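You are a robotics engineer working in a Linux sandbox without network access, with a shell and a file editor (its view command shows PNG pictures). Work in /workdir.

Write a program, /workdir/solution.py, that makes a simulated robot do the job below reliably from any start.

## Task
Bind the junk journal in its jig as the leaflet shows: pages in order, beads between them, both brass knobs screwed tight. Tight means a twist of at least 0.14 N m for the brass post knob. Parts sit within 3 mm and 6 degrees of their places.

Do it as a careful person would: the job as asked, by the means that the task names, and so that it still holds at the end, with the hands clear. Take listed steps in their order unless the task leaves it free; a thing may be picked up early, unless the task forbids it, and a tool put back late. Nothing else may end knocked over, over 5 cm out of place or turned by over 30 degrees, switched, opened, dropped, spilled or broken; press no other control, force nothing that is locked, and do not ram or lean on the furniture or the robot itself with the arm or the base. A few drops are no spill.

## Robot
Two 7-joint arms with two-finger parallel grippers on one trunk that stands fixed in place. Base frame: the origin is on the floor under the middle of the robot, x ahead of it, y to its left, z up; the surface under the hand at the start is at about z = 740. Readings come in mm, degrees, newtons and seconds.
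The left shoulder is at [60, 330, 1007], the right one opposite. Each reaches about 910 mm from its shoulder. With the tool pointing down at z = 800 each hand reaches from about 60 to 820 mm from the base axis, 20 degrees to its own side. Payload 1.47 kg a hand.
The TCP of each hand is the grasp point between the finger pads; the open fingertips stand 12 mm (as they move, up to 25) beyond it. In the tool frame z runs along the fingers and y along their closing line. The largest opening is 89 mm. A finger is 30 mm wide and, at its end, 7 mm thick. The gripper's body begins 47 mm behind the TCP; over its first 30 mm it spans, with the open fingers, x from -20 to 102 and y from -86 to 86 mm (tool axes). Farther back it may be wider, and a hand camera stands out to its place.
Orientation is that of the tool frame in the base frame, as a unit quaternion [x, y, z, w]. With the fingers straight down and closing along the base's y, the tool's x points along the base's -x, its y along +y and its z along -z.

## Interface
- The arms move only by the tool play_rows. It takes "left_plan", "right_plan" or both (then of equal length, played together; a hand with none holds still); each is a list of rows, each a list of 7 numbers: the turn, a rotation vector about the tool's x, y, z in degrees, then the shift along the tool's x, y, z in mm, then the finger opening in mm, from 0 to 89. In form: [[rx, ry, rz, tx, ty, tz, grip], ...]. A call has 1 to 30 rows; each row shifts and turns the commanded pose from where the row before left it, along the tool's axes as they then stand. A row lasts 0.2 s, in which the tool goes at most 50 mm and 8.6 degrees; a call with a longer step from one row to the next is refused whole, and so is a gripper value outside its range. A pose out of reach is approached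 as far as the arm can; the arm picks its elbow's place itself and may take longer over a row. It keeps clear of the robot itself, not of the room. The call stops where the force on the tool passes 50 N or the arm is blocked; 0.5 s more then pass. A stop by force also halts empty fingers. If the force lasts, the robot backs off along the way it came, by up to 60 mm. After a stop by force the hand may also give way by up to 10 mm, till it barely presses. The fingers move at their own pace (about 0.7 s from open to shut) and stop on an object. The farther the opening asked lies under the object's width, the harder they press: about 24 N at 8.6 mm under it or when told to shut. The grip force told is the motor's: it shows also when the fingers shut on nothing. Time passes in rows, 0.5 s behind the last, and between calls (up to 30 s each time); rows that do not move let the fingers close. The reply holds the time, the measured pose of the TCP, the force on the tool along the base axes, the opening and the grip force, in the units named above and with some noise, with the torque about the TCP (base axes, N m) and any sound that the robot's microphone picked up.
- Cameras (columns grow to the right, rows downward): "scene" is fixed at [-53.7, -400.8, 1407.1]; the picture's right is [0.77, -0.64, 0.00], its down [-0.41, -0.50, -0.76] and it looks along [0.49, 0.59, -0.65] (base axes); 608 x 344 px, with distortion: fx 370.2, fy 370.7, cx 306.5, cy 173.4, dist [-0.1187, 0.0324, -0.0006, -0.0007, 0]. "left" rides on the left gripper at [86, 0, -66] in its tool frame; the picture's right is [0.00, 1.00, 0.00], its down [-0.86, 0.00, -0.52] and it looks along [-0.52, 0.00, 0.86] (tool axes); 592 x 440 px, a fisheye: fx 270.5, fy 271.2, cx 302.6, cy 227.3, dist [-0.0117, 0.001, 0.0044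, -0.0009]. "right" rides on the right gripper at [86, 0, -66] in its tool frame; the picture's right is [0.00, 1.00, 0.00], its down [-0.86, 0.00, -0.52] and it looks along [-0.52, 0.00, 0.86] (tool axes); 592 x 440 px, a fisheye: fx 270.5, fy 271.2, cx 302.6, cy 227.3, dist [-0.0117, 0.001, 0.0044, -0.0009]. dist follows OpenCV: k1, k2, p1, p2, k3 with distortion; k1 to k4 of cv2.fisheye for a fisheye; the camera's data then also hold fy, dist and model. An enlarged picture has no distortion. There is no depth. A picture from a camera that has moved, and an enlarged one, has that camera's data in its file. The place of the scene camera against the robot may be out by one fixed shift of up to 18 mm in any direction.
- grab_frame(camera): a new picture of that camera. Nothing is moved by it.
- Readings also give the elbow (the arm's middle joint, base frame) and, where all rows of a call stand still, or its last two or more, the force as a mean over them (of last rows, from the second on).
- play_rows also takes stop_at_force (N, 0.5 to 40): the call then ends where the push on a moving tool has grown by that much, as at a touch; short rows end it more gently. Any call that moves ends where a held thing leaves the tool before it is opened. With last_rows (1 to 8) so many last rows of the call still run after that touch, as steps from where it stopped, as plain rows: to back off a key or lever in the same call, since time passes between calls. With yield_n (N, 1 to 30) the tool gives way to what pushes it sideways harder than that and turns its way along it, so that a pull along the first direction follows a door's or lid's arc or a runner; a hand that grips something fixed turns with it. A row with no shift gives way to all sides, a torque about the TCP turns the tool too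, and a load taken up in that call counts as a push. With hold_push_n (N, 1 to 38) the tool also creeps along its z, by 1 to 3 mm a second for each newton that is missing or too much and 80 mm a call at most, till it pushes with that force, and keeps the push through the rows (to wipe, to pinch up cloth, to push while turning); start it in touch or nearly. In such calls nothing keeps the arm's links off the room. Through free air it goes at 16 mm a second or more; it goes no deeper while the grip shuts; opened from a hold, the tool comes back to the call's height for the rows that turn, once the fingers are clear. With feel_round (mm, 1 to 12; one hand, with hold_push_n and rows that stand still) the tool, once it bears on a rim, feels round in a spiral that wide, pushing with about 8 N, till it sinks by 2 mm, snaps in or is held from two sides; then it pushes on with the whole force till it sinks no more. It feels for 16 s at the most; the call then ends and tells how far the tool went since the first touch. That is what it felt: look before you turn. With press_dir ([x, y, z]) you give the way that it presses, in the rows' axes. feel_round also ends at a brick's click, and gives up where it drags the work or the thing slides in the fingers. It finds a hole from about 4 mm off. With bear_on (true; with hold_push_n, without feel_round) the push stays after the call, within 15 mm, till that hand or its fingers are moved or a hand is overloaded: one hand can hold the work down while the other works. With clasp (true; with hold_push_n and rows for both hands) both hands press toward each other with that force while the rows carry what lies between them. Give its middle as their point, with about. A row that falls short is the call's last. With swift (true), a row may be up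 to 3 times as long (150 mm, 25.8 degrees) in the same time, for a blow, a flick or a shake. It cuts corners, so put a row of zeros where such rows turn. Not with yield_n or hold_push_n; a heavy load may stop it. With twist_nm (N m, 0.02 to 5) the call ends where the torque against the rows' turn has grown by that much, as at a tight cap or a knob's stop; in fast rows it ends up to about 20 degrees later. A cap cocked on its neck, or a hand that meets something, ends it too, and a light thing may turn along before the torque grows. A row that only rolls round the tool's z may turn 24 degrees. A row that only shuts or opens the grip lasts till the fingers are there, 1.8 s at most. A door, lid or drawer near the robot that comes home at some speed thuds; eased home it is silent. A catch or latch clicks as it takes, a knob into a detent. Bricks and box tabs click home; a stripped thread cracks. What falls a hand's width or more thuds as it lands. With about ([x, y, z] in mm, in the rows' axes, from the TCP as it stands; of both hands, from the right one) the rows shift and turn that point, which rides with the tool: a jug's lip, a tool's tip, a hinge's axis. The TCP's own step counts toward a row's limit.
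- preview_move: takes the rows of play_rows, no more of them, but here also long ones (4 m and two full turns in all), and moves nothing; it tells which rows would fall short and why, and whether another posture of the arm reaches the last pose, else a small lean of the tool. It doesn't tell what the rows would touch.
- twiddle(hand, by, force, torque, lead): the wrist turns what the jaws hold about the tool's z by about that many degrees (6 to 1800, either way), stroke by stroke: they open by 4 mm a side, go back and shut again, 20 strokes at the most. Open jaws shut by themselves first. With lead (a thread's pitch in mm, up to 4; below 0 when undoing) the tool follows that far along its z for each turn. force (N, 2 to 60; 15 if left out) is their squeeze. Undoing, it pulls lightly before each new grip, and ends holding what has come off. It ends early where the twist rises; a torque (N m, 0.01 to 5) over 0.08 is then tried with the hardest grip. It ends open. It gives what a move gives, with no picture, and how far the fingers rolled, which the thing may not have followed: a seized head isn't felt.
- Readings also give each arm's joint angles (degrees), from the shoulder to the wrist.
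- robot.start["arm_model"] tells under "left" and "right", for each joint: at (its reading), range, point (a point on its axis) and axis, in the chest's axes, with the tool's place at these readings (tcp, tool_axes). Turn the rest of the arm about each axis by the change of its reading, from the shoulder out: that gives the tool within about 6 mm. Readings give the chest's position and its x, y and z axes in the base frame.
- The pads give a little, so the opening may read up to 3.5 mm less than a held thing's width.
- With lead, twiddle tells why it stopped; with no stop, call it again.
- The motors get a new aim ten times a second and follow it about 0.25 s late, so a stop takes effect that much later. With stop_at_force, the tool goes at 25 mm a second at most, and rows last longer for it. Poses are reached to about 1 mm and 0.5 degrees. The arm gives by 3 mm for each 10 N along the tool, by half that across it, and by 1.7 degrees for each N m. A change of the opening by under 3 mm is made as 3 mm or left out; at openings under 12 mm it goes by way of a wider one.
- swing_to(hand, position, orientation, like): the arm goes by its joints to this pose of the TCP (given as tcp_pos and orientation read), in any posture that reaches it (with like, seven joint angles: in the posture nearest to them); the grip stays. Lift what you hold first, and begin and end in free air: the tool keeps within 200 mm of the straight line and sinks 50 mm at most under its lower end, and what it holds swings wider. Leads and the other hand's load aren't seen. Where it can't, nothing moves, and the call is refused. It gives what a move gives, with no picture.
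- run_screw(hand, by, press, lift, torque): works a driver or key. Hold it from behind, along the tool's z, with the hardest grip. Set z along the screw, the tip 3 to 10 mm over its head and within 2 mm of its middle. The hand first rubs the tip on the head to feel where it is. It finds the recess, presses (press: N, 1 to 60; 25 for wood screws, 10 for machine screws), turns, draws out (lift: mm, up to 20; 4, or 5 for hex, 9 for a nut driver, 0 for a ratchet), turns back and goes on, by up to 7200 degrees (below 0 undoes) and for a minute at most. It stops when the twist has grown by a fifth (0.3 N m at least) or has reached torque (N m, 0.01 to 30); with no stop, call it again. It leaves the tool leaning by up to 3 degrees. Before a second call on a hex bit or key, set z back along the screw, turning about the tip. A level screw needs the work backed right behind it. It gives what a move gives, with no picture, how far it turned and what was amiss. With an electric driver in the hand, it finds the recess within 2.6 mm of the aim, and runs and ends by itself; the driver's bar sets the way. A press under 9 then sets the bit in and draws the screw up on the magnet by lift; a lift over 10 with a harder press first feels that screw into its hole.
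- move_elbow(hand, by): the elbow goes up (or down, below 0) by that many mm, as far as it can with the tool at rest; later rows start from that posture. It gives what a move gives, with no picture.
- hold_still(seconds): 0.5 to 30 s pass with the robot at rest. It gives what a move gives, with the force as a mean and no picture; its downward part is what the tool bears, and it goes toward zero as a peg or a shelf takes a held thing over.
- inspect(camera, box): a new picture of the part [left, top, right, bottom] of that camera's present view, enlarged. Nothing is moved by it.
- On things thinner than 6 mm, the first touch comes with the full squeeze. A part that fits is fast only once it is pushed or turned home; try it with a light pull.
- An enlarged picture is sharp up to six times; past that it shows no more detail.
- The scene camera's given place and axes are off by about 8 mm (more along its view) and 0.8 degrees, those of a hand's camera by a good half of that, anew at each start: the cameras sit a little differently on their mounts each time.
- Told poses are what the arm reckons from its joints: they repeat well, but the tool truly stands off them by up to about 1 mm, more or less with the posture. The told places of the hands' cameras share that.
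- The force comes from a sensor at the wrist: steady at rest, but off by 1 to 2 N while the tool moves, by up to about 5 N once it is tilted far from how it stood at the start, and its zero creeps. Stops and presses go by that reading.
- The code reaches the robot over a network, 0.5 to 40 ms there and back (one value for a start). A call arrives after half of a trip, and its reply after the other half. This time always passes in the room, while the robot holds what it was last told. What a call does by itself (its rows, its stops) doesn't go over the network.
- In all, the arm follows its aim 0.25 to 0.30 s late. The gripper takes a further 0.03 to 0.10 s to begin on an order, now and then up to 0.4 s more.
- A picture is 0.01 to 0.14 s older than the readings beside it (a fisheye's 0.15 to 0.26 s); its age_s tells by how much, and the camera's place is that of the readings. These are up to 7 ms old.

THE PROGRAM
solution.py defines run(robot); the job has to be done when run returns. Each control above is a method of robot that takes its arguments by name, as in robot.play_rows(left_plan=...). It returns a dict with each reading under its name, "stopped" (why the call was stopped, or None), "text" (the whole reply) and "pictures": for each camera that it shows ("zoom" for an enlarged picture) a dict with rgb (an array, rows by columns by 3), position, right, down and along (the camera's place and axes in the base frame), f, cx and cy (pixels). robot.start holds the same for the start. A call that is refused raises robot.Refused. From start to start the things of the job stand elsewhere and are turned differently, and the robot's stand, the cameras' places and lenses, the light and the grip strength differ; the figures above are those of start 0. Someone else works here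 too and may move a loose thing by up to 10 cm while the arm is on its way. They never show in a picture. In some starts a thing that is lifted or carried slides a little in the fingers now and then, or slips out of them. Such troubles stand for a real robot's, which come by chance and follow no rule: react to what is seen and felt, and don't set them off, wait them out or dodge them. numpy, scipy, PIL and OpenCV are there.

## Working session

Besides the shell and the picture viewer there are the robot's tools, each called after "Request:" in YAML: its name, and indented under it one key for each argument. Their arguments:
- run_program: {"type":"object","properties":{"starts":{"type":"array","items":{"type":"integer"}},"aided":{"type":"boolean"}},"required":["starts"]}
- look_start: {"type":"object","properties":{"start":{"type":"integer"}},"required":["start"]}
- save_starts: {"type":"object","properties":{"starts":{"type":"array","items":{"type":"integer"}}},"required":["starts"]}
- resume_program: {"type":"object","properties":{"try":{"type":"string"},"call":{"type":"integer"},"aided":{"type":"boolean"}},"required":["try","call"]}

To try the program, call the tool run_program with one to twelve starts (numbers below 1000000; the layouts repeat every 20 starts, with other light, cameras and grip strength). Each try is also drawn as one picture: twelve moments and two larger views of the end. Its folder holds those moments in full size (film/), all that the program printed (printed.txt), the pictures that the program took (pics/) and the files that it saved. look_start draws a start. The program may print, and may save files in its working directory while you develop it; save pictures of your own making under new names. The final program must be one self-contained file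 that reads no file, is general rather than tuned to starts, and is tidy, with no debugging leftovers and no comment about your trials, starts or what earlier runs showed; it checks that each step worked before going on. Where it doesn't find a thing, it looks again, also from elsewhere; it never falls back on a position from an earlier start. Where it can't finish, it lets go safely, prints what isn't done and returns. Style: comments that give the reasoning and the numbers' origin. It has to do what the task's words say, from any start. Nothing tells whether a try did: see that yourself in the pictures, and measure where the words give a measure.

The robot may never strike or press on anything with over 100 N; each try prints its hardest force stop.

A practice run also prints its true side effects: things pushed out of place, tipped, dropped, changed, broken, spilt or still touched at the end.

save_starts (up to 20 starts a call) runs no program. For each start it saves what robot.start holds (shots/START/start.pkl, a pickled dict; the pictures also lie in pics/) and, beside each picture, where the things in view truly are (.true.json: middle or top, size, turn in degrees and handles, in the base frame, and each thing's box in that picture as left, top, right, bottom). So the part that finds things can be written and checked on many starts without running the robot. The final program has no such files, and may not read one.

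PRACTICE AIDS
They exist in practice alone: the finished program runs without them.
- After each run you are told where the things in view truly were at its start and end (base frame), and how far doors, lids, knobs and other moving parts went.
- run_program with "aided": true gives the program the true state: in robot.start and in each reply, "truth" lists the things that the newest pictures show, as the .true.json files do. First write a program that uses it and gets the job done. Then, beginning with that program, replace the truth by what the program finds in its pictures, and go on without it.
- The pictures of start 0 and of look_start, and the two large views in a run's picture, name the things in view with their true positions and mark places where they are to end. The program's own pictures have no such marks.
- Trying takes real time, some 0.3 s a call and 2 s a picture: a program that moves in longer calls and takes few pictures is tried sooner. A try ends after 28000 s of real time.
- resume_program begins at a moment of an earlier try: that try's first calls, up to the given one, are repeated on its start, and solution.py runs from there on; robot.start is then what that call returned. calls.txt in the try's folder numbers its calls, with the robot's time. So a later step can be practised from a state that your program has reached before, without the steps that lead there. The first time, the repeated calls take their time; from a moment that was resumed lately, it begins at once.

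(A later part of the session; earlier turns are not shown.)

View /workdir/view/a.png

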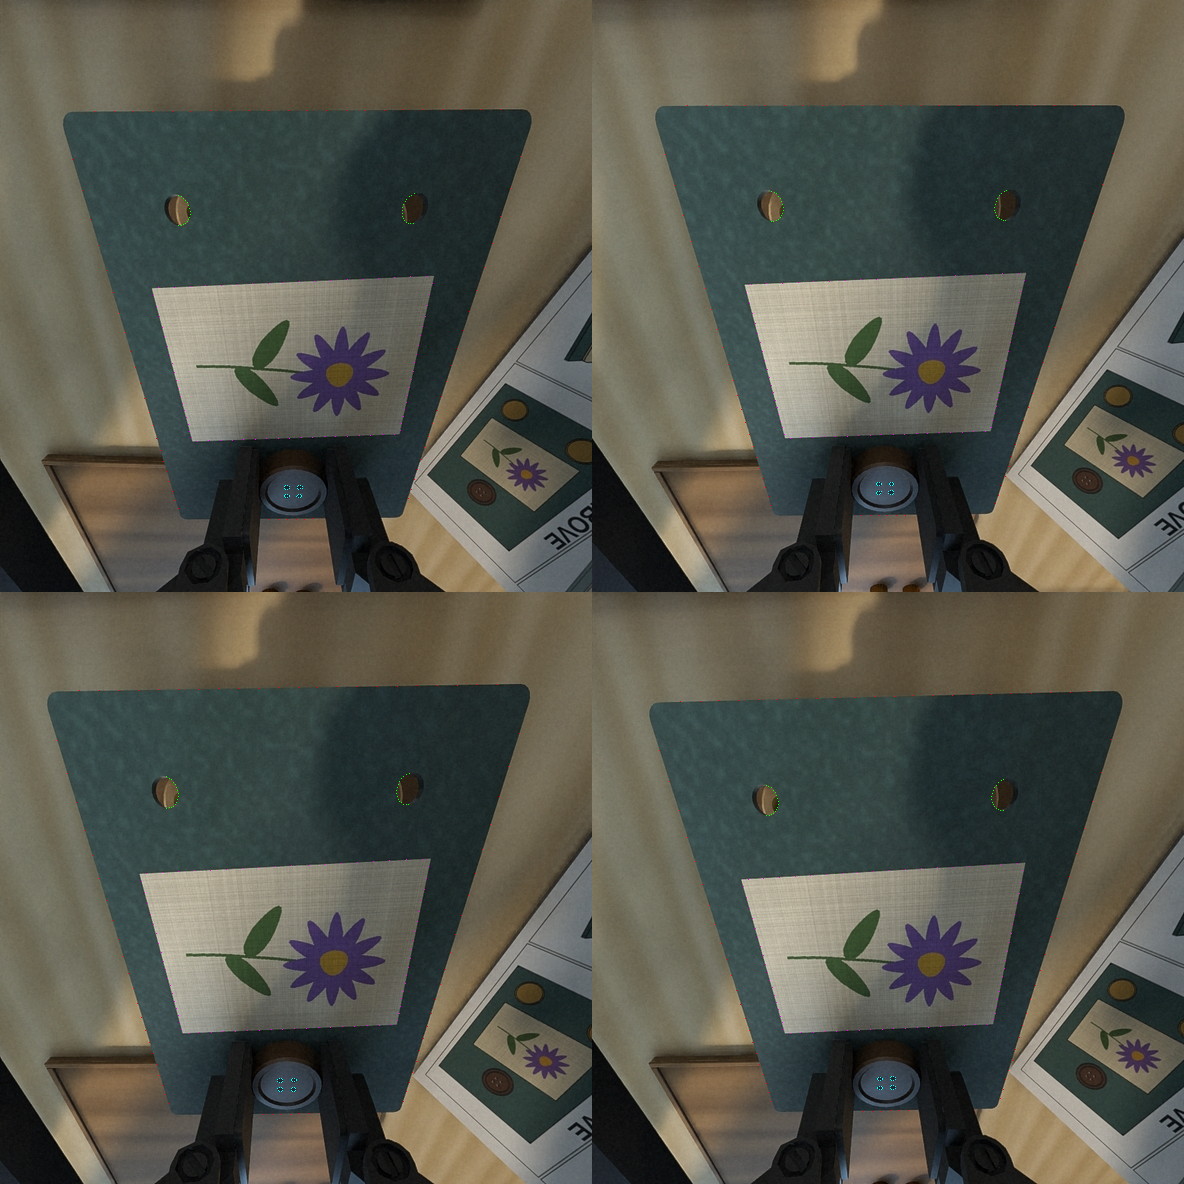

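```bash
cd /workdir/dev; ls; wc -l src/*.py; cmp final_a.py ../solution.py && echo same; cat src/00_head.py src/40_measure.py
```

```text
base.py
build.sh
bundle.py
cam.py
debug_tail.py
final_a.py
geo.py
geo2.py
mk.sh
mount0.pkl
plot.py
rep.sh
sheet.py
src
t.py
t_askew.py
t_find.py
t_grasp.py
t_knob.py
t_knob2.py
t_lump.py
t_posts.py
vz.py
x_a.py
x_drop.py
x_id.py
  117 src/00_head.py
  364 src/10_vision.py
  180 src/20_find.py
  260 src/30_hand.py
  159 src/40_measure.py
  672 src/50_job.py
 1752 total
same
"""Binds the junk journal in its jig, as the leaflet shows."""

import math
from contextlib import suppress
from dataclasses import dataclass
from functools import partial

import cv2
import numpy as np
from scipy.optimize import least_squares
from scipy.spatial.transform import Rotation

# --------------------------------------------------------------------------------------
# The kit. Lengths are in mm, measured on calibrated close-ups and by touch.
#
# A leaf (page or cover) has its origin on its top face, midway between its two holes. Its x
# runs along the spine, its y from the button toward the spine. The jig has the frame of the
# back cover in it. A bead or knob has its origin in the middle of its top.
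# --------------------------------------------------------------------------------------


@dataclass(frozen=True)
class Leaf:
    name: str
    corners: tuple          # (low x, low y), (high x, high y)
    height: float           # of the board itself
    radius: float           # of its button, by which it is carried
    button_height: float
    scrap_turn: float       # degrees by which its white scrap is glued on askew
    colour: tuple           # this and the next two: RGB in daylight, for finding it
    button_colour: tuple
    motif: tuple            # blots on the scrap: (x, y, half length, half width, colour)


@dataclass(frozen=True)
class Puck:
    name: str
    radius: float
    height: float


PAGE_CORNERS = ((-49.5, -119.0), (49.5, 15.0))
COVER_CORNERS = ((-52.5, -122.0), (52.5, 18.0))
TRAY_BROWN, SCRAP_WHITE, TEAL = (132, 104, 76), (200, 203, 200), (62, 98, 112)
FOLIAGE = (-11, -43, 7, 14, (125, 150, 120))

CREAM = Leaf("cream page", PAGE_CORNERS, 2.0, 12.0, 9.0, -2.0, (196, 198, 180), (150, 152, 140),
             ((-10, -42, 14, 17, (120, 145, 118)), (12, -47, 19, 9, (115, 140, 112))))
PINK = Leaf("pink page", PAGE_CORNERS, 2.0, 12.0, 9.0, -1.0, (190, 142, 154), (125, 92, 104),
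            ((15, -47, 14, 14, (185, 115, 105)), FOLIAGE))
BLUE = Leaf("blue page", PAGE_CORNERS, 2.0, 12.0, 9.0, 0.0, (108, 145, 190), (72, 98, 130),
            ((9, -45, 9, 22, (70, 105, 160)), (-5, -45, 9, 15, (70, 105, 160))))
BROWN = Leaf("brown page", PAGE_CORNERS, 2.0, 12.0, 9.0, 1.0, (130, 104, 76), (88, 69, 57),
             ((19, -46, 12, 10, (152, 58, 84)), FOLIAGE))
FRONT = Leaf("front cover", COVER_CORNERS, 3.0, 14.0, 11.0, 2.0, TEAL, (92, 70, 58),
             ((15, -46, 14, 14, (135, 115, 175)), FOLIAGE))
BACK = Leaf("back cover", COVER_CORNERS, 3.0, 12.0, 9.0, 0.0, TEAL, (92, 70, 58), ())
BEAD = Puck("bead", 9.5, 9.0)
KNOB = Puck("knob", 11.0, 13.0)

# The leaflet's steps 3, 5, 7, 9 and 11. Two beads go on before each; the knobs are step 12.
LEAVES = (CREAM, PINK, BLUE, BROWN, FRONT)

POST_X = (-30.0, 30.0)
POST_RADIUS, POST_HEIGHT, POST_DOME = 2.5, 64.5, 1.0
HOLE_RADIUS = 3.2
BUTTON_Y = -92.0
DOT_OFFSET, DOT_RADIUS, DOT_DEPTH = 2.5, 1.0, 1.2
SCRAP_Y, SCRAP_HALF = -45.0, np.array([40.0, 28.0])
BEAD_BORE, BEAD_WALL, BEAD_BEVEL = 3.235, 9.45, 1.02     # mean radii: the bead is faceted
KNOB_WALL, KNOB_BEVEL = 10.97, 1.02
KNOB_PITCH = 0.8
KNOB_SINK = 3.6             # a knob slides this far onto its post before the thread begins
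JIG_BLOCK = 28.0            # length of the corner blocks along the back cover's rim
JIG_MARGIN = 14.0           # the jig's base stands out this far round the back cover
BACK_BEVEL = 0.8
TABLE_Z = 740.0             # given with the robot; what matters is felt again by touch
TRAY_Z, BACK_Z = TABLE_Z + 6.0, TABLE_Z + 18.0

# --------------------------------------------------------------------------------------
# The robot
# --------------------------------------------------------------------------------------

FINGERS_DOWN = np.diag([-1.0, 1.0, -1.0])
FINGER_WIDTH = 30.0
# A finger's thickness against the distance back from its tip, with 2 mm to spare.
FINGER_PROFILE = ((0.0, 10.0, 12.0, 30.0, 45.0), (9.0, 9.0, 14.0, 18.0, 45.0))
FISHEYE_CIRCLE = 290.0      # radius of the lit part of a hand camera's picture, in pixels
FAINT_EDGE = 2.0            # grey levels a pixel: about twice what the grain alone gives
# Pointing down, a hand gets about 715 mm from its shoulder's axis; keep off full stretch.
REACH = 695.0
TIP_GAP = 0.8               # fingertips stay this far over the surface that a part lies on
FINGER_PLAY = 8.0           # the fingers open this much wider than a part: neighbours lie close
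SQUEEZE = 9.0               # an order this far under a part's width gives the full grip
CARRY_GAP = 22.0            # a load passes this far over the trays, whose parts are 14 high
POST_GAP = 12.0             # whatever travels over the jig stays this far over the posts
# At this yaw the camera is right over a held leaf's holes.
LEAF_YAW = 270.0
# At about this yaw the fingers' linkage passes beside the other post on a bead's way down.
BEAD_YAW = 20.0
SWING_Z = BACK_Z + POST_HEIGHT + 85.0       # the TCP may sink 50 mm in a swing by the joints


def finger_reach(opening):
    """How far the fingertips stand beyond the TCP, as felt on the table at these openings."""
    return float(np.interp(opening, (0, 14, 19, 28, 35, 45, 60, 89),
                           (24.3, 25.4, 25.5, 25.2, 24.7, 24.0, 21.3, 12.3)))


class Miss(Exception):
    """One attempt at a step went wrong; the step can be tried again."""


class GiveUp(Exception):
    """The job cannot be finished."""


# --------------------------------------------------------------------------------------
# Measuring things in close-ups
# --------------------------------------------------------------------------------------

def outline_of(part):
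    if isinstance(part, Leaf):
        return partial(leaf_outline, part)
    return bead_outline if part is BEAD else knob_outline


def extent(part):
    """Points round a part, in its own frame, for framing a close-up."""
    if isinstance(part, Leaf):
        (x0, y0), (x1, y1) = part.corners
        return np.array([[x, y, 0.0] for x in (x0, x1) for y in (y0, y1)])
    return ring([0, 0, 0], part.radius, 4)[0]


def grasp(part, yaw):
    """The tool's pose in the frame of the part that it holds. A leaf is held by its button. A
    knob is held 1.5 mm higher than a bead, so that the fingertips stay off the cover."""
    if isinstance(part, Leaf):
        tips = np.array([0.0, BUTTON_Y, TIP_GAP])
    else:
        tips = np.array([0.0, 0.0, TIP_GAP - part.height + (1.5 if part is KNOB else 0.0)])
    return upright(tips + [0.0, 0.0, finger_reach(2 * part.radius)], yaw)


def is_askew(part, pose):
    """A bead or knob is given a tilt only if it did not pass for lying flat. A leaf's tilt is
    good to about 2 degrees, and one that lies 20 mm over the trays lies on the jig."""
    if isinstance(part, Leaf):
        return pose.tilt > 7.0 or pose(middle_of(part))[2] > TRAY_Z + 20.0
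    return pose.tilt > 0.01


def grasps(part, pose):
    """The tool poses that can take a part as it lies, each with a cost for being unhandy."""
    if isinstance(part, Leaf):
        # Over the jig the wrist has room for a leaf that is held from 45 degrees less to 15 more.
        return [(pose @ grasp(part, LEAF_YAW + more), 0.001 * abs(more))
                for more in range(-45, 16, 5)]
    # One that has come to lie against something is had only with the pads' edges.
    shifts = [np.array([aside, 0.0, 0.0]) for aside in (0.0, -9.0, 9.0)]
    if is_askew(part, pose):
        shifts = [shift + [0.0, across, 0.0] for shift in shifts for across in (0.0, -3.0, 3.0)]
        # Across its level diameter, 3.5 mm deeper than its middle, its top facing the camera.
        tcp = pose([0.0, 0.0, -part.height / 2]) + [0.0, 0.0, finger_reach(2 * part.radius) - 3.5]
        yaw = math.degrees(math.atan2(-pose.R[1, 2], -pose.R[0, 2]))
        centred = [(upright(tcp, yaw), 0.0), (upright(tcp, yaw + 180.0), 1.0)]
    else:
        centred = [(pose @ grasp(part, BEAD_YAW + more), 0.0005 * abs(more))
                   for more in range(-180, 180, 10)]
    return [(tool @ Pose(shift), cost + 0.015 * abs(shift).sum())
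            for tool, cost in centred for shift in shifts]


def measure(view, part, guess, span, tilt=0.0):
    """The part's pose, from a guess within `span` mm and `tilt` degrees of leaning; None unless
    its edges bear it out and, for a leaf, its colour does."""
    outline, is_leaf = outline_of(part), isinstance(part, Leaf)
    starts = [guess]
    if is_leaf:
        # Its edges lie so far apart that a wrong turn or distance has to be searched for too.
        middle = guess @ Pose(middle_of(part))
        sight = unit(middle.p - view.camera.p)
        starts = [middle.moved([*depth * sight, 0.0, 0.0, angle]) @ Pose(-middle_of(part))
                  for depth in np.linspace(-span, span, 5) for angle in (-4, -2, 0, 2, 4)]
    start = search(view, outline, starts, span, max(0.5, span / 12))
    spread = (span, span, span, tilt, tilt, 4.0 if is_leaf else 0.0)
    pose = fit([view], outline, start, spread, (2.0, 1.2, 0.7, 0.4, 0.4))
    shares = support(view, outline, pose)
    trace_log('  measure', part.name, guess.step_to(pose), shares)
    if np.sort(shares)[-2:].min() < 0.55 or shares.mean() < 0.55:
        return None
    # Another leaf, nearer or farther, may fit the rim and the holes, but hardly the scrap too.
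    if is_leaf and (shares[1] < 0.6 or leaf_by_colour(view, pose) is not part):
        return None
    return pose


def measure_askew(views, puck, place):
    """The pose of a bead or knob that may lie any way, from two views and a guess within 14 mm;
    None unless its edges bear it out. Each view in turn picks the axis, the other the distance."""
    outline, fits = partial(askew_outline, puck), []
    starts = [Pose(place, spin(yaw) @ turn([tilt, 0, 0]))
              for tilt in range(0, 91 if puck is BEAD else 136, 15)
              for yaw in np.linspace(0.0, 360.0, 2 + min(tilt, 90) // 5, endpoint=False)]
    for first, second in (views, views[::-1]):
        pose = search(first, outline, starts, 14.0, 1.0)
        sight = unit(pose.p - first.camera.p)
        pose = search(second, outline, [Pose(pose.p + d * sight, pose.R) for d in range(-24, 25)],
                      0.0, 1.0)
        pose = fit(views, outline, pose, (3, 3, 3, 10, 10, 10), (2.0, 1.2, 0.7))
        fits.append((np.mean([support(view, outline, pose).mean() for view in views]), pose))
    share, pose = max(fits, key=lambda one: one[0])
    trace_log('  askew', place, share, pose.p, pose.tilt)
    # Between leaning and standing on its rim it can hardly rest, so that needs better proof.
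    least = 0.75 if 38.0 < pose.tilt < 80.0 else 0.45
    return pose @ Pose([0.0, 0.0, puck.height / 2]) if share > least else None


def leaf_by_colour(view, pose):
    """Which leaf lies at the pose, by its board's colour against its own white scrap."""
    border = join(sides(5.0 - SCRAP_HALF, SCRAP_HALF - 5.0, 0.0, 0.0, 10))[0] + [0, SCRAP_Y, 0]
    strips = join([stretch([-42, y, 0], [42, y, 0], 15) for y in (-112.0, -9.0, 9.0)])[0]
    white, board = view.colour(pose(border)), view.colour(pose(strips))
    if white is None or board is None:
        return None
    tint = hues(board) - hues(white) + hues(SCRAP_WHITE)
    trace_log('  tint', np.array([np.linalg.norm(tint - hues(leaf.colour)) for leaf in LEAVES]))
    return min(LEAVES, key=lambda leaf: np.linalg.norm(tint - hues(leaf.colour)))


def measure_jig(view, guess):
    """The empty jig's pose, from a guess within 9 mm and 5 degrees; None if it is not there."""
    starts = [Pose(guess.p, spin(a) @ guess.R) for a in range(-5, 6)]
    start = search(view, jig_outline, starts, 9.0, 0.75)
    pose = fit([view], jig_outline, start, (3, 3, 0, 0, 0, 3))
    trace_log('  jig', guess.step_to(pose), support(view, jig_outline, pose))
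    return pose if support(view, jig_outline, pose).mean() > 0.45 else None


def measure_posts(view, jig, bare, span):
    """The jig's pose from its two posts, of which `bare` mm show; None if one is not there."""
    outline = partial(posts_outline, bare=bare)
    starts = [Pose(jig.p, spin(a) @ jig.R) for a in np.arange(-span, span + 0.1, 1.0)]
    pose = fit([view], outline, search(view, outline, starts, span, 0.5), (3, 3, 0, 0, 0, 3),
               (0.9, 0.6, 0.4))
    trace_log('  posts', jig.step_to(pose), support(view, outline, pose))
    return pose if support(view, outline, pose).reshape(2, 2).mean(1).min() > 0.45 else None


def measure_post(view, top, bare):
    """The place of one post's top, from a guess within 4 mm; None if it is not there."""
    outline = partial(post_outline, bare=bare)
    pose = fit([view], outline, search(view, outline, [Pose(top)], 4.0, 0.4), (3, 3, 0, 0, 0, 0),
               (0.8, 0.5, 0.4))
    trace_log('  post', pose.p - top, support(view, outline, pose))
    return pose.p if support(view, outline, pose).mean() > 0.5 else None


def solve_mount(mount, sightings, leaf_z):
    """The camera's true pose on the tool, from sightings (tool pose, leaf's pose in the camera)
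    of one level leaf whose height was felt. Returns it with each sighting's misfit in mm."""
    middle = Pose(middle_of(CREAM))
    first = sightings[0][0] @ mount @ sightings[0][1] @ middle

    def misfits(x):
        leaf = Pose([first.p[0] + x[6], first.p[1] + x[7], leaf_z], spin(first.yaw + x[8]))
        offs = [leaf.inverse() @ tool @ mount.moved(x) @ seen @ middle for tool, seen in sightings]
        # Readings and fits are good to about 0.1 mm and 0.06 degrees: a degree weighs 1.5 mm.
        return np.array([[*off.p, *1.5 * Rotation.from_matrix(off.R).as_rotvec(degrees=True)]
                         for off in offs])

    x = least_squares(lambda x: misfits(x).ravel(), np.zeros(9), loss="soft_l1", f_scale=0.2).x
    return mount.moved(x), np.abs(misfits(x)).max(1)
```

```bash
cd /workdir/dev; sed -n 1,420p src/50_job.py
```

```text
# --------------------------------------------------------------------------------------
# The job. The left hand, whose side the jig and the pages are on, does the binding. The right
# hand only brings parts nearer that lie beyond the left one's reach.
# --------------------------------------------------------------------------------------

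TRIES = 6
LOOK_HEIGHT = 250.0         # a page is then 110 pixels wide and a bead 20
LOOK_HALF = np.array([190.0, 250.0])        # what a picture from there shows well
# Fingers and load pass over the posts with the TCP at this height.
TRAVEL_Z = BACK_Z + POST_HEIGHT + POST_GAP + finger_reach(20.0) + 4.0
STROKE = 280.0              # degrees of the wrist's 350 that one stroke on a knob uses
SNUG_NM = 0.08              # a free knob takes under 0.04 N m
# The task asks for 0.14 N m. The first figure adds room for the sensor's noise and stays under
# the 0.19 at which the loose jig creeps round. The pads slip over a knob's facets at 0.008 N m
# for each newton of grip, so a weak grip can only prove the second.
TIGHT_NM = (0.17, 0.145)
WEAK_GRIP_N = 22.0


class Binder:
    def __init__(self, robot):
        readings = dict(robot.start)
        self.left, self.right = Hand(robot, readings, "left"), Hand(robot, readings, "right")
        self.jig = None                             # the pose of the back cover
        self.top_leaf, self.level = BACK, 0.0       # the uppermost leaf, its height over that
        self.last_seen = {}                         # where to look first for each kind of part
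        self.home = {}                              # where the first of each kind was taken from
        self.blocked = []                           # grasps on which the fingers met something
        self.border = self.right.pose.p[1]          # the left hand stays left of this y

    # ---- the jig's geometry ----

    @property
    def bare(self):
        """How much of a post's length is sure to show above the beads."""
        return float(np.clip(POST_HEIGHT - self.level - BEAD.height - 3.0, 7.0, 25.0))

    def post_top(self, post):
        return self.jig([POST_X[post], 0.0, POST_HEIGHT])

    def on_post(self, place):
        x, y, _ = self.jig.inverse()(place)
        return math.hypot(abs(x) - POST_X[1], y) < 11.0

    def seat(self, part, post):
        """The pose that a part is to end in: a leaf lies on the beads, anything else on a leaf."""
        if isinstance(part, Leaf):
            return self.jig @ Pose([0.0, 0.0, self.level + BEAD.height + part.height])
        return self.jig @ Pose([POST_X[post], 0.0, self.level + part.height])

    # ---- getting about ----

    @staticmethod
    def travel(hand, target):
        """Up, across above the posts, and down to the target."""
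        way = [at_height(hand.aim, TRAVEL_Z)] if hand.pose.p[2] < TRAVEL_Z - 3.0 else []
        if target.p[2] < TRAVEL_Z - 3.0:
            way.append(at_height(target, TRAVEL_Z))
        hand.ease_arm()
        hand.go(*way, target)
        hand.ease_arm()

    def carry(self, hand, target):
        """Takes the load to the target at 100 mm a second. It stays low wherever the jig is not
        near, so that it has not far to fall if it slips."""
        part, held = hand.load.part, hand.load.held
        hand.ease_arm()
        line = hand.poses_to(target)
        middles = np.array([(pose @ held)(middle_of(part)) for pose in line])
        # Half the diagonals of the jig and of a cover, or the fingers' spread at a post's height.
        room = 110.0 + (95.0 if isinstance(part, Leaf) else 55.0)
        near = np.linalg.norm((middles - self.jig(middle_of(BACK)))[:, :2], axis=1) < room
        near |= target.tilt > 20.0                  # the fingers' corners dip as the tool leans
        low = TRAY_Z + CARRY_GAP + part.height + target.p[2] - middles[-1, 2]
        heights = np.where(near[:-1] | near[1:], max(TRAVEL_Z, target.p[2]), low)
        way = [at_height(line[0], heights[0])]
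        for i in np.flatnonzero(np.diff(heights)):
            way += [at_height(line[i + 1], z) for z in heights[i:i + 2]]
        hand.go(*way, at_height(target, heights[-1]), target, step=20.0)
        hand.ease_arm()

    def look_down_on(self, place, height, yaw=0.0):
        """Takes the left camera about `height` mm over the place, which it then sees clear of
        the fingers. The camera sits 86 mm beside the TCP and 66 mm above it."""
        z = max(place[2] + height - 66.0, TRAVEL_Z)
        yaw = self.left.easy_yaw(place, yaw)
        ahead = spin(yaw) @ [86.0 - 0.3 * height, 0.0, 0.0]
        x, y, _ = place + ahead
        target = self.left.within_reach(np.array([x, max(y, self.border), z]))
        self.travel(self.left, upright(target, self.left.easy_yaw(target, yaw)))

    def beyond(self, places, margin=0.0):
        """Which places the left hand cannot take anything from."""
        far = np.linalg.norm((places - self.left.shoulder)[..., :2], axis=-1) > REACH - margin
        return far | (places[..., 1] < self.border + margin)

    def park(self, hand):
        """Out of the other hand's way, high up and near the robot. The right hand goes no
        farther aside than it must, as the room there is not known."""
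        y = self.border - 180.0 if hand is self.right else hand.shoulder[1]
        place = np.array([hand.shoulder[0] + 250.0, y, hand.shoulder[2] + 90.0])
        yaw = hand.mid_yaw(place) + np.clip(hand.winding(hand.aim.p, hand.aim.yaw), -140.0, 140.0)
        self.travel(hand, upright(place, yaw))

    # ---- finding ----

    def survey(self):
        """Notes what the first pictures show, as hints for where to look."""
        view = self.left.first_view
        half = np.array([260.0, 600.0])
        found = find_leaves(view, (*LEAVES, BACK), view.tool.p, half, TRAY_Z + 4.0)
        for leaf, (score, pose) in found.items():
            if score > 0.5:
                self.last_seen[leaf] = pose(middle_of(leaf))
        view = self.right.first_view
        for puck, count in ((KNOB, 2), (BEAD, 10)):
            found = find_pucks(view, puck, view.tool.p, (240.0, 420.0), TRAY_Z + puck.height)
            places = [place for score, place in found[:count] if score > 0.15]
            if places:
                self.last_seen[puck] = np.median(places, axis=0)
            if places and puck is BEAD:
                self.border = min(place[1] for place in places) - 20.0
        trace_log('survey', self.border, {k.name: v.astype(int).tolist() for k, v in self.last_seen.items()})

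    def views(self, part):
        """Wide pictures, each with the spot that it is aimed at: first where the part was last
        seen, then outward over all the table that the hand can get above."""
        first = np.append(self.last_seen.get(part, self.left.first_view.tool.p)[:2], TRAY_Z)
        grid = [np.array([x, self.border + y, TRAY_Z])
                for x in (310.0, 490.0) for y in (0.0, 240.0, 480.0, 720.0)]
        for spot in [first, *sorted(grid, key=lambda spot: np.linalg.norm(spot - first))]:
            self.look_down_on(spot, LOOK_HEIGHT)
            yield self.left.wide(), spot

    def guesses(self, view, spot, part):
        """Where the view suggests that a loose part lies, the most urgent place first."""
        if isinstance(part, Leaf):
            score, pose = find_leaves(view, [part], spot, LOOK_HALF, TRAY_Z + part.height)[part]
            trace_log('  guess', part.name, score, pose.p, pose.yaw)
            return [pose] if score > 0.6 else []
        # One that fell on the stack has to come off before the next leaf goes on.
        top, found = BACK_Z + self.level + part.height, []
        low, high = self.top_leaf.corners
        for z in (top, TRAY_Z + part.height):
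            for score, place in find_pucks(view, part, spot, LOOK_HALF, z):
                sighted = view.on_level(place, top)
                x, y, _ = self.jig.inverse()(sighted)
                on_stack = low[0] < x < high[0] and low[1] < y < high[1]
                if on_stack == (z == top) and not self.on_post(sighted):
                    found.append(((score < 0.2, not on_stack, np.linalg.norm(place - spot)), place))
        trace_log('  guess', part.name, [(*k[:2], *p.astype(int).tolist()) for k, p in sorted(found, key=lambda f: f[0])[:4]])
        return [Pose(place) for _, place in sorted(found, key=lambda f: f[0])[:4]]

    def find(self, part):
        """The pose of a loose part, borne out by a close-up, with a wide view of its place."""
        for view, spot in self.views(part):
            for guess in self.guesses(view, spot, part):
                close = self.left.close_up(guess(extent(part)), 14.0)
                span, tilt = (14.0, 3.0) if isinstance(part, Leaf) else (10.0, 0.0)
                pose = measure(close, part, guess, span, tilt)
                if pose and part is KNOB:
                    # From afar its two rims blur into one, which tells no distance.
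                    pose = Pose(close.on_level(pose.p, guess.p[2]))
                if pose:
                    self.last_seen[part] = pose(middle_of(part))
                    return pose, view
        if self.jig:
            return self.find_leaning(part) if isinstance(part, Leaf) else self.find_askew(part)
        raise Miss(f"the {part.name} is not to be seen")

    def find_leaning(self, leaf):
        """As `find`, for a leaf that has fallen and now leans on the jig or on the posts."""
        for view, spot in self.views(leaf):
            near = Pose([*spot[:2], BACK_Z + 30.0], self.jig.R) @ Pose(-middle_of(leaf))
            score, guess = match_leaning(view, leaf, near)
            trace_log('  leaning', score, guess.p, guess.tilt)
            if score > 0.7:
                hold = self.choose_grasp(self.left, view, leaf, guess)
                self.travel(self.left, backed(guess @ hold, 110.0))
                close = self.left.close_up(guess(extent(leaf)), 14.0)
                pose = measure(close, leaf, guess, 16.0, 5.0)
                if pose:
                    return pose, view
        raise Miss(f"no loose {leaf.name} is to be seen")

    def find_askew(self, puck):
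        """As `find`, for a bead or knob that has fallen and now leans or stands on its rim."""
        z = TRAY_Z + 6.0
        for view, spot in self.views(puck):
            found = (find_lumps(view, spot, LOOK_HALF, z) if puck is BEAD
                     else find_pucks(view, puck, spot, LOOK_HALF, z))
            for _, place in found[:4]:
                slanted = []
                for yaw in (0.0, 90.0):
                    self.look_down_on(place + spin(yaw) @ [0.0, 100.0, 0.0], 180.0, yaw)
                    slanted.append(self.left.close_up([place], 30.0))
                pose = measure_askew(slanted, puck, place)
                if pose and not self.on_post(pose.p):
                    return pose, view
        raise Miss(f"no loose {puck.name} is to be seen")

    def find_jig(self):
        """Finds the jig by the leaf that lies uppermost in it."""
        leaf, z = self.top_leaf, BACK_Z + self.level
        for view, spot in self.views(BACK):
            score, guess = find_leaves(view, [leaf], spot, LOOK_HALF, z)[leaf]
            if score < 0.6:
                continue
            self.look_down_on(guess([0.0, -30.0, 0.0]), 190.0, BEAD_YAW)
            tops = at_height(guess, BACK_Z)([[x, 0.0, POST_HEIGHT] for x in POST_X])
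            close = self.left.close_up([*guess(extent(leaf)), *tops], 12.0)
            pose = measure_jig(close, guess) if leaf is BACK else measure(close, leaf, guess, 9.0)
            if pose:
                self.jig = at_height(pose, BACK_Z)
                self.last_seen[BACK] = self.jig(middle_of(BACK))
                return
        raise Miss("the jig is not to be seen")

    def calibrate(self):
        """Finds how the left camera truly sits on its hand. Its given place is some 4 mm off,
        and the holes are only 0.7 mm wider in radius than the posts. Views of one page from all
        round give the camera's pose but for its height, which a touch on the button gives."""
        hand = self.left
        page = min(LEAVES[:-1], key=lambda leaf: abs(
            hand.stretch(self.last_seen.get(leaf, hand.shoulder)) - 450.0))
        pose, _ = self.find(page)
        sightings = []
        for yaw, height, aside in ((90, 180, 0), (90, 180, 110), (90, 260, 0), (90, 180, -110),
                                   (150, 180, 0), (210, 200, 60), (270, 180, -100),
                                   (270, 180, 100)):
            self.look_down_on(pose(middle_of(page)) + spin(yaw) @ [0, aside, 0], height, yaw)
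            view = hand.close_up(pose(extent(page)), 14.0)
            seen = measure(view, page, pose, 14.0, 2.0)
            if seen:
                pose = Pose(seen.p, spin(seen.yaw))
                sightings.append((view.tool, view.camera.inverse() @ seen))
        if len(sightings) < 6:
            raise Miss(f"the {page.name} did not show from all sides")
        mount, misfit = solve_mount(hand.mount, sightings, pose.p[2])
        trace_log('calib', page.name, misfit)
        if np.sort(misfit)[-2] > 0.6:
            raise Miss(f"the views of the {page.name} do not agree")
        pose = sightings[-1][0] @ mount @ sightings[-1][1]
        hand.order = 14.0                           # both fingertips then meet the button
        lift = page.button_height + finger_reach(hand.order)
        button = upright([*pose([0.0, BUTTON_Y, 0.0])[:2], TRAY_Z + page.height + lift], LEAF_YAW)
        self.travel(hand, raised(button, 8.0))
        touched = hand.feel(raised(button, -6.0), 0.5, 2.0)
        page_z = hand.pose.p[2] - lift
        hand.go(raised(button, 20.0))
        mount, _ = solve_mount(mount, sightings, page_z)
        trace_log('mount', page_z, touched, mount.p, hand.mount.step_to(mount))
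        # Had the page gone, the touch would have come a button's height and more too low.
        if not touched or abs(page_z - TRAY_Z - page.height) > 5.0:
            raise Miss(f"the {page.name}'s button was not felt where it was seen")
        hand.mount = mount

    # ---- picking up and setting down ----

    def choose_grasp(self, hand, view, part, pose):
        """The grasp that the wrist allows, with the gripper off the posts and, round a bead or
        knob, with free ground for the fingers. It is given in the part's frame."""
        taken, points = off_ground(view, part, pose)
        half = part.radius + FINGER_PLAY / 2

        def crowding(tool):
            """The taken share of the ground under the fingertips, and less so of that round it."""
            x, y, _ = np.moveaxis(abs(tool.inverse()(points)), -1, 0)
            under = (x < FINGER_WIDTH / 2) & (y > half + 1.5) & (y < half + 7.0)
            around = (x < FINGER_WIDTH / 2 + 2.0) & (y > half) & (y < half + 14.0)
            return 3.0 * taken[under].mean() + taken[around].mean()

        def fouling(tool):
            """A price for each post that reaches into the gripper's body or into a finger."""
            x, y, z = tool.inverse()([self.post_top(0), self.post_top(1)]).T
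            back = finger_reach(2 * half) - z
            body = (x > -35.0) & (x < 125.0) & (abs(y) < 100.0) & (back > 64.0)
            fingers = ((abs(x) < FINGER_WIDTH / 2 + 6.0) & (back > 0.0) & (abs(y) > half - 8.0)
                       & (abs(y) < half + np.interp(back, *FINGER_PROFILE) + 6.0))
            return 2.0 * body.sum() + 4.0 * fingers.sum()

        def cost(tool, unhandy):
            strain = abs(wrap(hand.easy_yaw(tool.p, tool.yaw) - tool.yaw))
            tried = sum(np.linalg.norm(off.p[:2]) < 2.5 and abs(off.R[1, 1]) > 0.95
                        for off in (tool.inverse() @ other for other in self.blocked))
            crowded = 0.0 if isinstance(part, Leaf) else crowding(tool)
            return strain + fouling(tool) + crowded + 0.5 * tried + unhandy

        choice = min(grasps(part, pose), key=lambda choice: cost(*choice))
        trace_log('  grasp', choice[0].yaw, cost(*choice))
        return pose.inverse() @ choice[0]

    def pick(self, hand, part, pose, hold):
        """Takes the part, after a last look from just above it: it may have been moved."""
        is_leaf, askew = isinstance(part, Leaf), is_askew(part, pose)
        over = 22.0 + (part.button_height if is_leaf else part.height)
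        # The right camera is not calibrated, so that hand goes by what the left one measured
        # from afar. It gets more room for that.
        rough = hand is self.right
        hand.order = 2 * part.radius + FINGER_PLAY + (5.0 if rough else 0.0)
        self.travel(hand, backed(pose @ hold, over + 55.0))
        if hand.feel(backed(pose @ hold, over), 5.0, 6.0):
            raise Miss(f"the hand met something on its way to the {part.name}")
        if is_leaf or not askew:
            close = hand.close_up(pose(extent(part)), 20.0 if rough else 14.0)
            seen = measure(close, part, pose, 16.0 if rough else 10.0, 3.0 if is_leaf else 0.0)
            if not seen:
                raise Miss(f"the {part.name} is no longer where it was")
            pose = pose if rough else seen
        target = pose @ hold
        hand.go(backed(target, over - 5.0))
        blocked = hand.feel(backed(target, 5.0), 3.0, 4.0)
        # The fingertips feel on down to a leaf, so that they hold its button deeply, and to the
        # ground where the height is rough. What lies askew would slide away from a touch.
        deeper = -0.5 if askew else 8.0 if rough else 3.0 if is_leaf else 0.0
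        touched = blocked or hand.feel(backed(target, -deeper), 1.0, 2.0)
        if blocked or touched and target.inverse()(hand.pose.p)[2] < -3.5:
            self.blocked.append(target)
            raise Miss(f"the fingers met something beside the {part.name}")
        if is_leaf and not touched:
            hand.go(backed(target, 1.0))            # it gave way: its button overhangs an edge
        hand.grip(2 * part.radius - SQUEEZE)
        trace_log('grip', part.name, pose.p, hand.pose.p - target.p, hand.opening, hand.readings[hand.side + '_grasp_force'])
        if not hand.holds(part):
            raise Miss(f"the {part.name} is not in the fingers")
        hand.load = Load(part, hand.pose.inverse() @ pose, pose)
        if askew and is_leaf:
            hand.load.origin = self.home.get(part, pose)
            high = at_height(hand.aim, SWING_Z)
            hand.go(high, upright(high.p, high.yaw), step=20.0)

    def set_down(self, hand, pose):
        """Lowers the load at the pose till it rests, and lets go."""
        part, target = hand.load.part, pose @ hand.load.held.inverse()
        self.carry(hand, raised(target, 14.0))
        if not hand.feel(raised(target, -14.0), 1.0, 3.0):
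            raise Miss(f"the {part.name} found nothing to rest on")
        hand.release(part)
        self.last_seen[part] = pose(middle_of(part))
        hand.go(at_height(hand.aim, TRAVEL_Z))

    def free_spot(self, view, part, pose):
        """The nearest pose for the part on clear ground, well within the left hand's reach."""
        middle = pose(middle_of(part))
        taken, points = clutter(view, middle, (240.0, 240.0), TRAY_Z)
        own = abs(pose.inverse()(points) - middle_of(part))[..., :2]
        size = np.ptp(extent(part), axis=0)[:2]
        taken &= ~(own < size / 2 + 10.0).all(-1)
        room = size + (24.0 if isinstance(part, Leaf) else 50.0)
        count = cv2.boxFilter(taken.astype(np.float32), -1, tuple(int(n) for n in room / 2),
                              normalize=False)
        handles = points + grasp(part, 0.0).p - middle_of(part)
        cost = (10.0 * count + np.linalg.norm(points - middle, axis=-1)
                + 1e6 * self.beyond(handles, 25.0))
        spot = points.reshape(-1, 3)[cost.argmin()]
        trace_log('  spot', spot, count.ravel()[cost.argmin()])
        return Pose(spot + [0.0, 0.0, part.height] - middle_of(part))

    @staticmethod
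    def toppling(hand, place):
        """The pose at which to let go of a bead or knob so that it falls flat. It would stay on
        its rim from 57 degrees on, so the tool then leans, camera up, by half a right angle."""
        puck, held = hand.load.part, hand.load.held
        lean = turn([0.0, 45.0 if held.tilt > 45.0 else 0.0, 0.0])
        axes = upright(place, hand.mid_yaw(place)).R @ lean @ held.R
        return Pose(place + axes[:, 2] * puck.height / 2, axes)

    def lay_out(self, part):
        """The pose of a loose part and the left hand's grasp for it. One that lies too far or
        awkwardly is first laid down in a better place."""
        for _ in range(3):
            pose, view = self.find(part)
            far = self.beyond((pose @ grasp(part, 0.0)).p)
            hand = self.right if far else self.left
            hold = self.choose_grasp(hand, view, part, pose)
            awkward = is_askew(part, pose) or np.linalg.norm(hold.p - grasp(part, 0.0).p) > 5.0
            if not far and not awkward:
                self.home.setdefault(part, pose)
                return pose, hold
            place = awkward and self.home.get(part) or self.free_spot(view, part, pose)
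            if far:
                self.park(self.left)
            self.pick(hand, part, pose, hold)
            tips_over = awkward and isinstance(part, Puck)
            self.set_down(hand, self.toppling(hand, place.p) if tips_over else place)
            if far:
                self.park(self.right)
        raise Miss(f"the {part.name} does not come to lie handily")

    def fetch(self, part):
        """Gets a loose part square into the left hand."""
        self.pick(self.left, part, *self.lay_out(part))

    # ---- threading ----

    def sight_posts(self):
        """Measures both posts from where the hand will be with a leaf, which will hide them.
        What is left of the camera's and the arm's errors then drops out."""
        for lost in (False, True):
            if lost:
                self.find_jig()
            over = self.jig @ Pose([0.0, 0.0, POST_HEIGHT + POST_GAP + FRONT.height])
            self.travel(self.left, over @ grasp(FRONT, LEAF_YAW))
            view = self.left.close_up([self.post_top(0), self.post_top(1)], 14.0)
            jig = measure_posts(view, self.jig, self.bare, 4.0)
            if jig:
                self.jig = jig
                return
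        raise Miss("the posts do not show")

    def line_up(self, post):
        """Brings the load over its post and measures how it sits in the fingers by now. Returns
        the tool's pose as a function of the gap between the load and the post's top."""
        hand, load = self.left, self.left.load
        part, is_leaf = load.part, isinstance(load.part, Leaf)
        axes, aside, tops = self.jig.R, np.zeros(3), [self.post_top(0), self.post_top(1)]
        if not is_leaf:
            tops = [tops[post]]
            yaw = hand.easy_yaw(tops[0], BEAD_YAW) if part is BEAD else self.wound_yaw(post)
            # Held 18 mm past the post, it leaves the post in the camera's sight.
```

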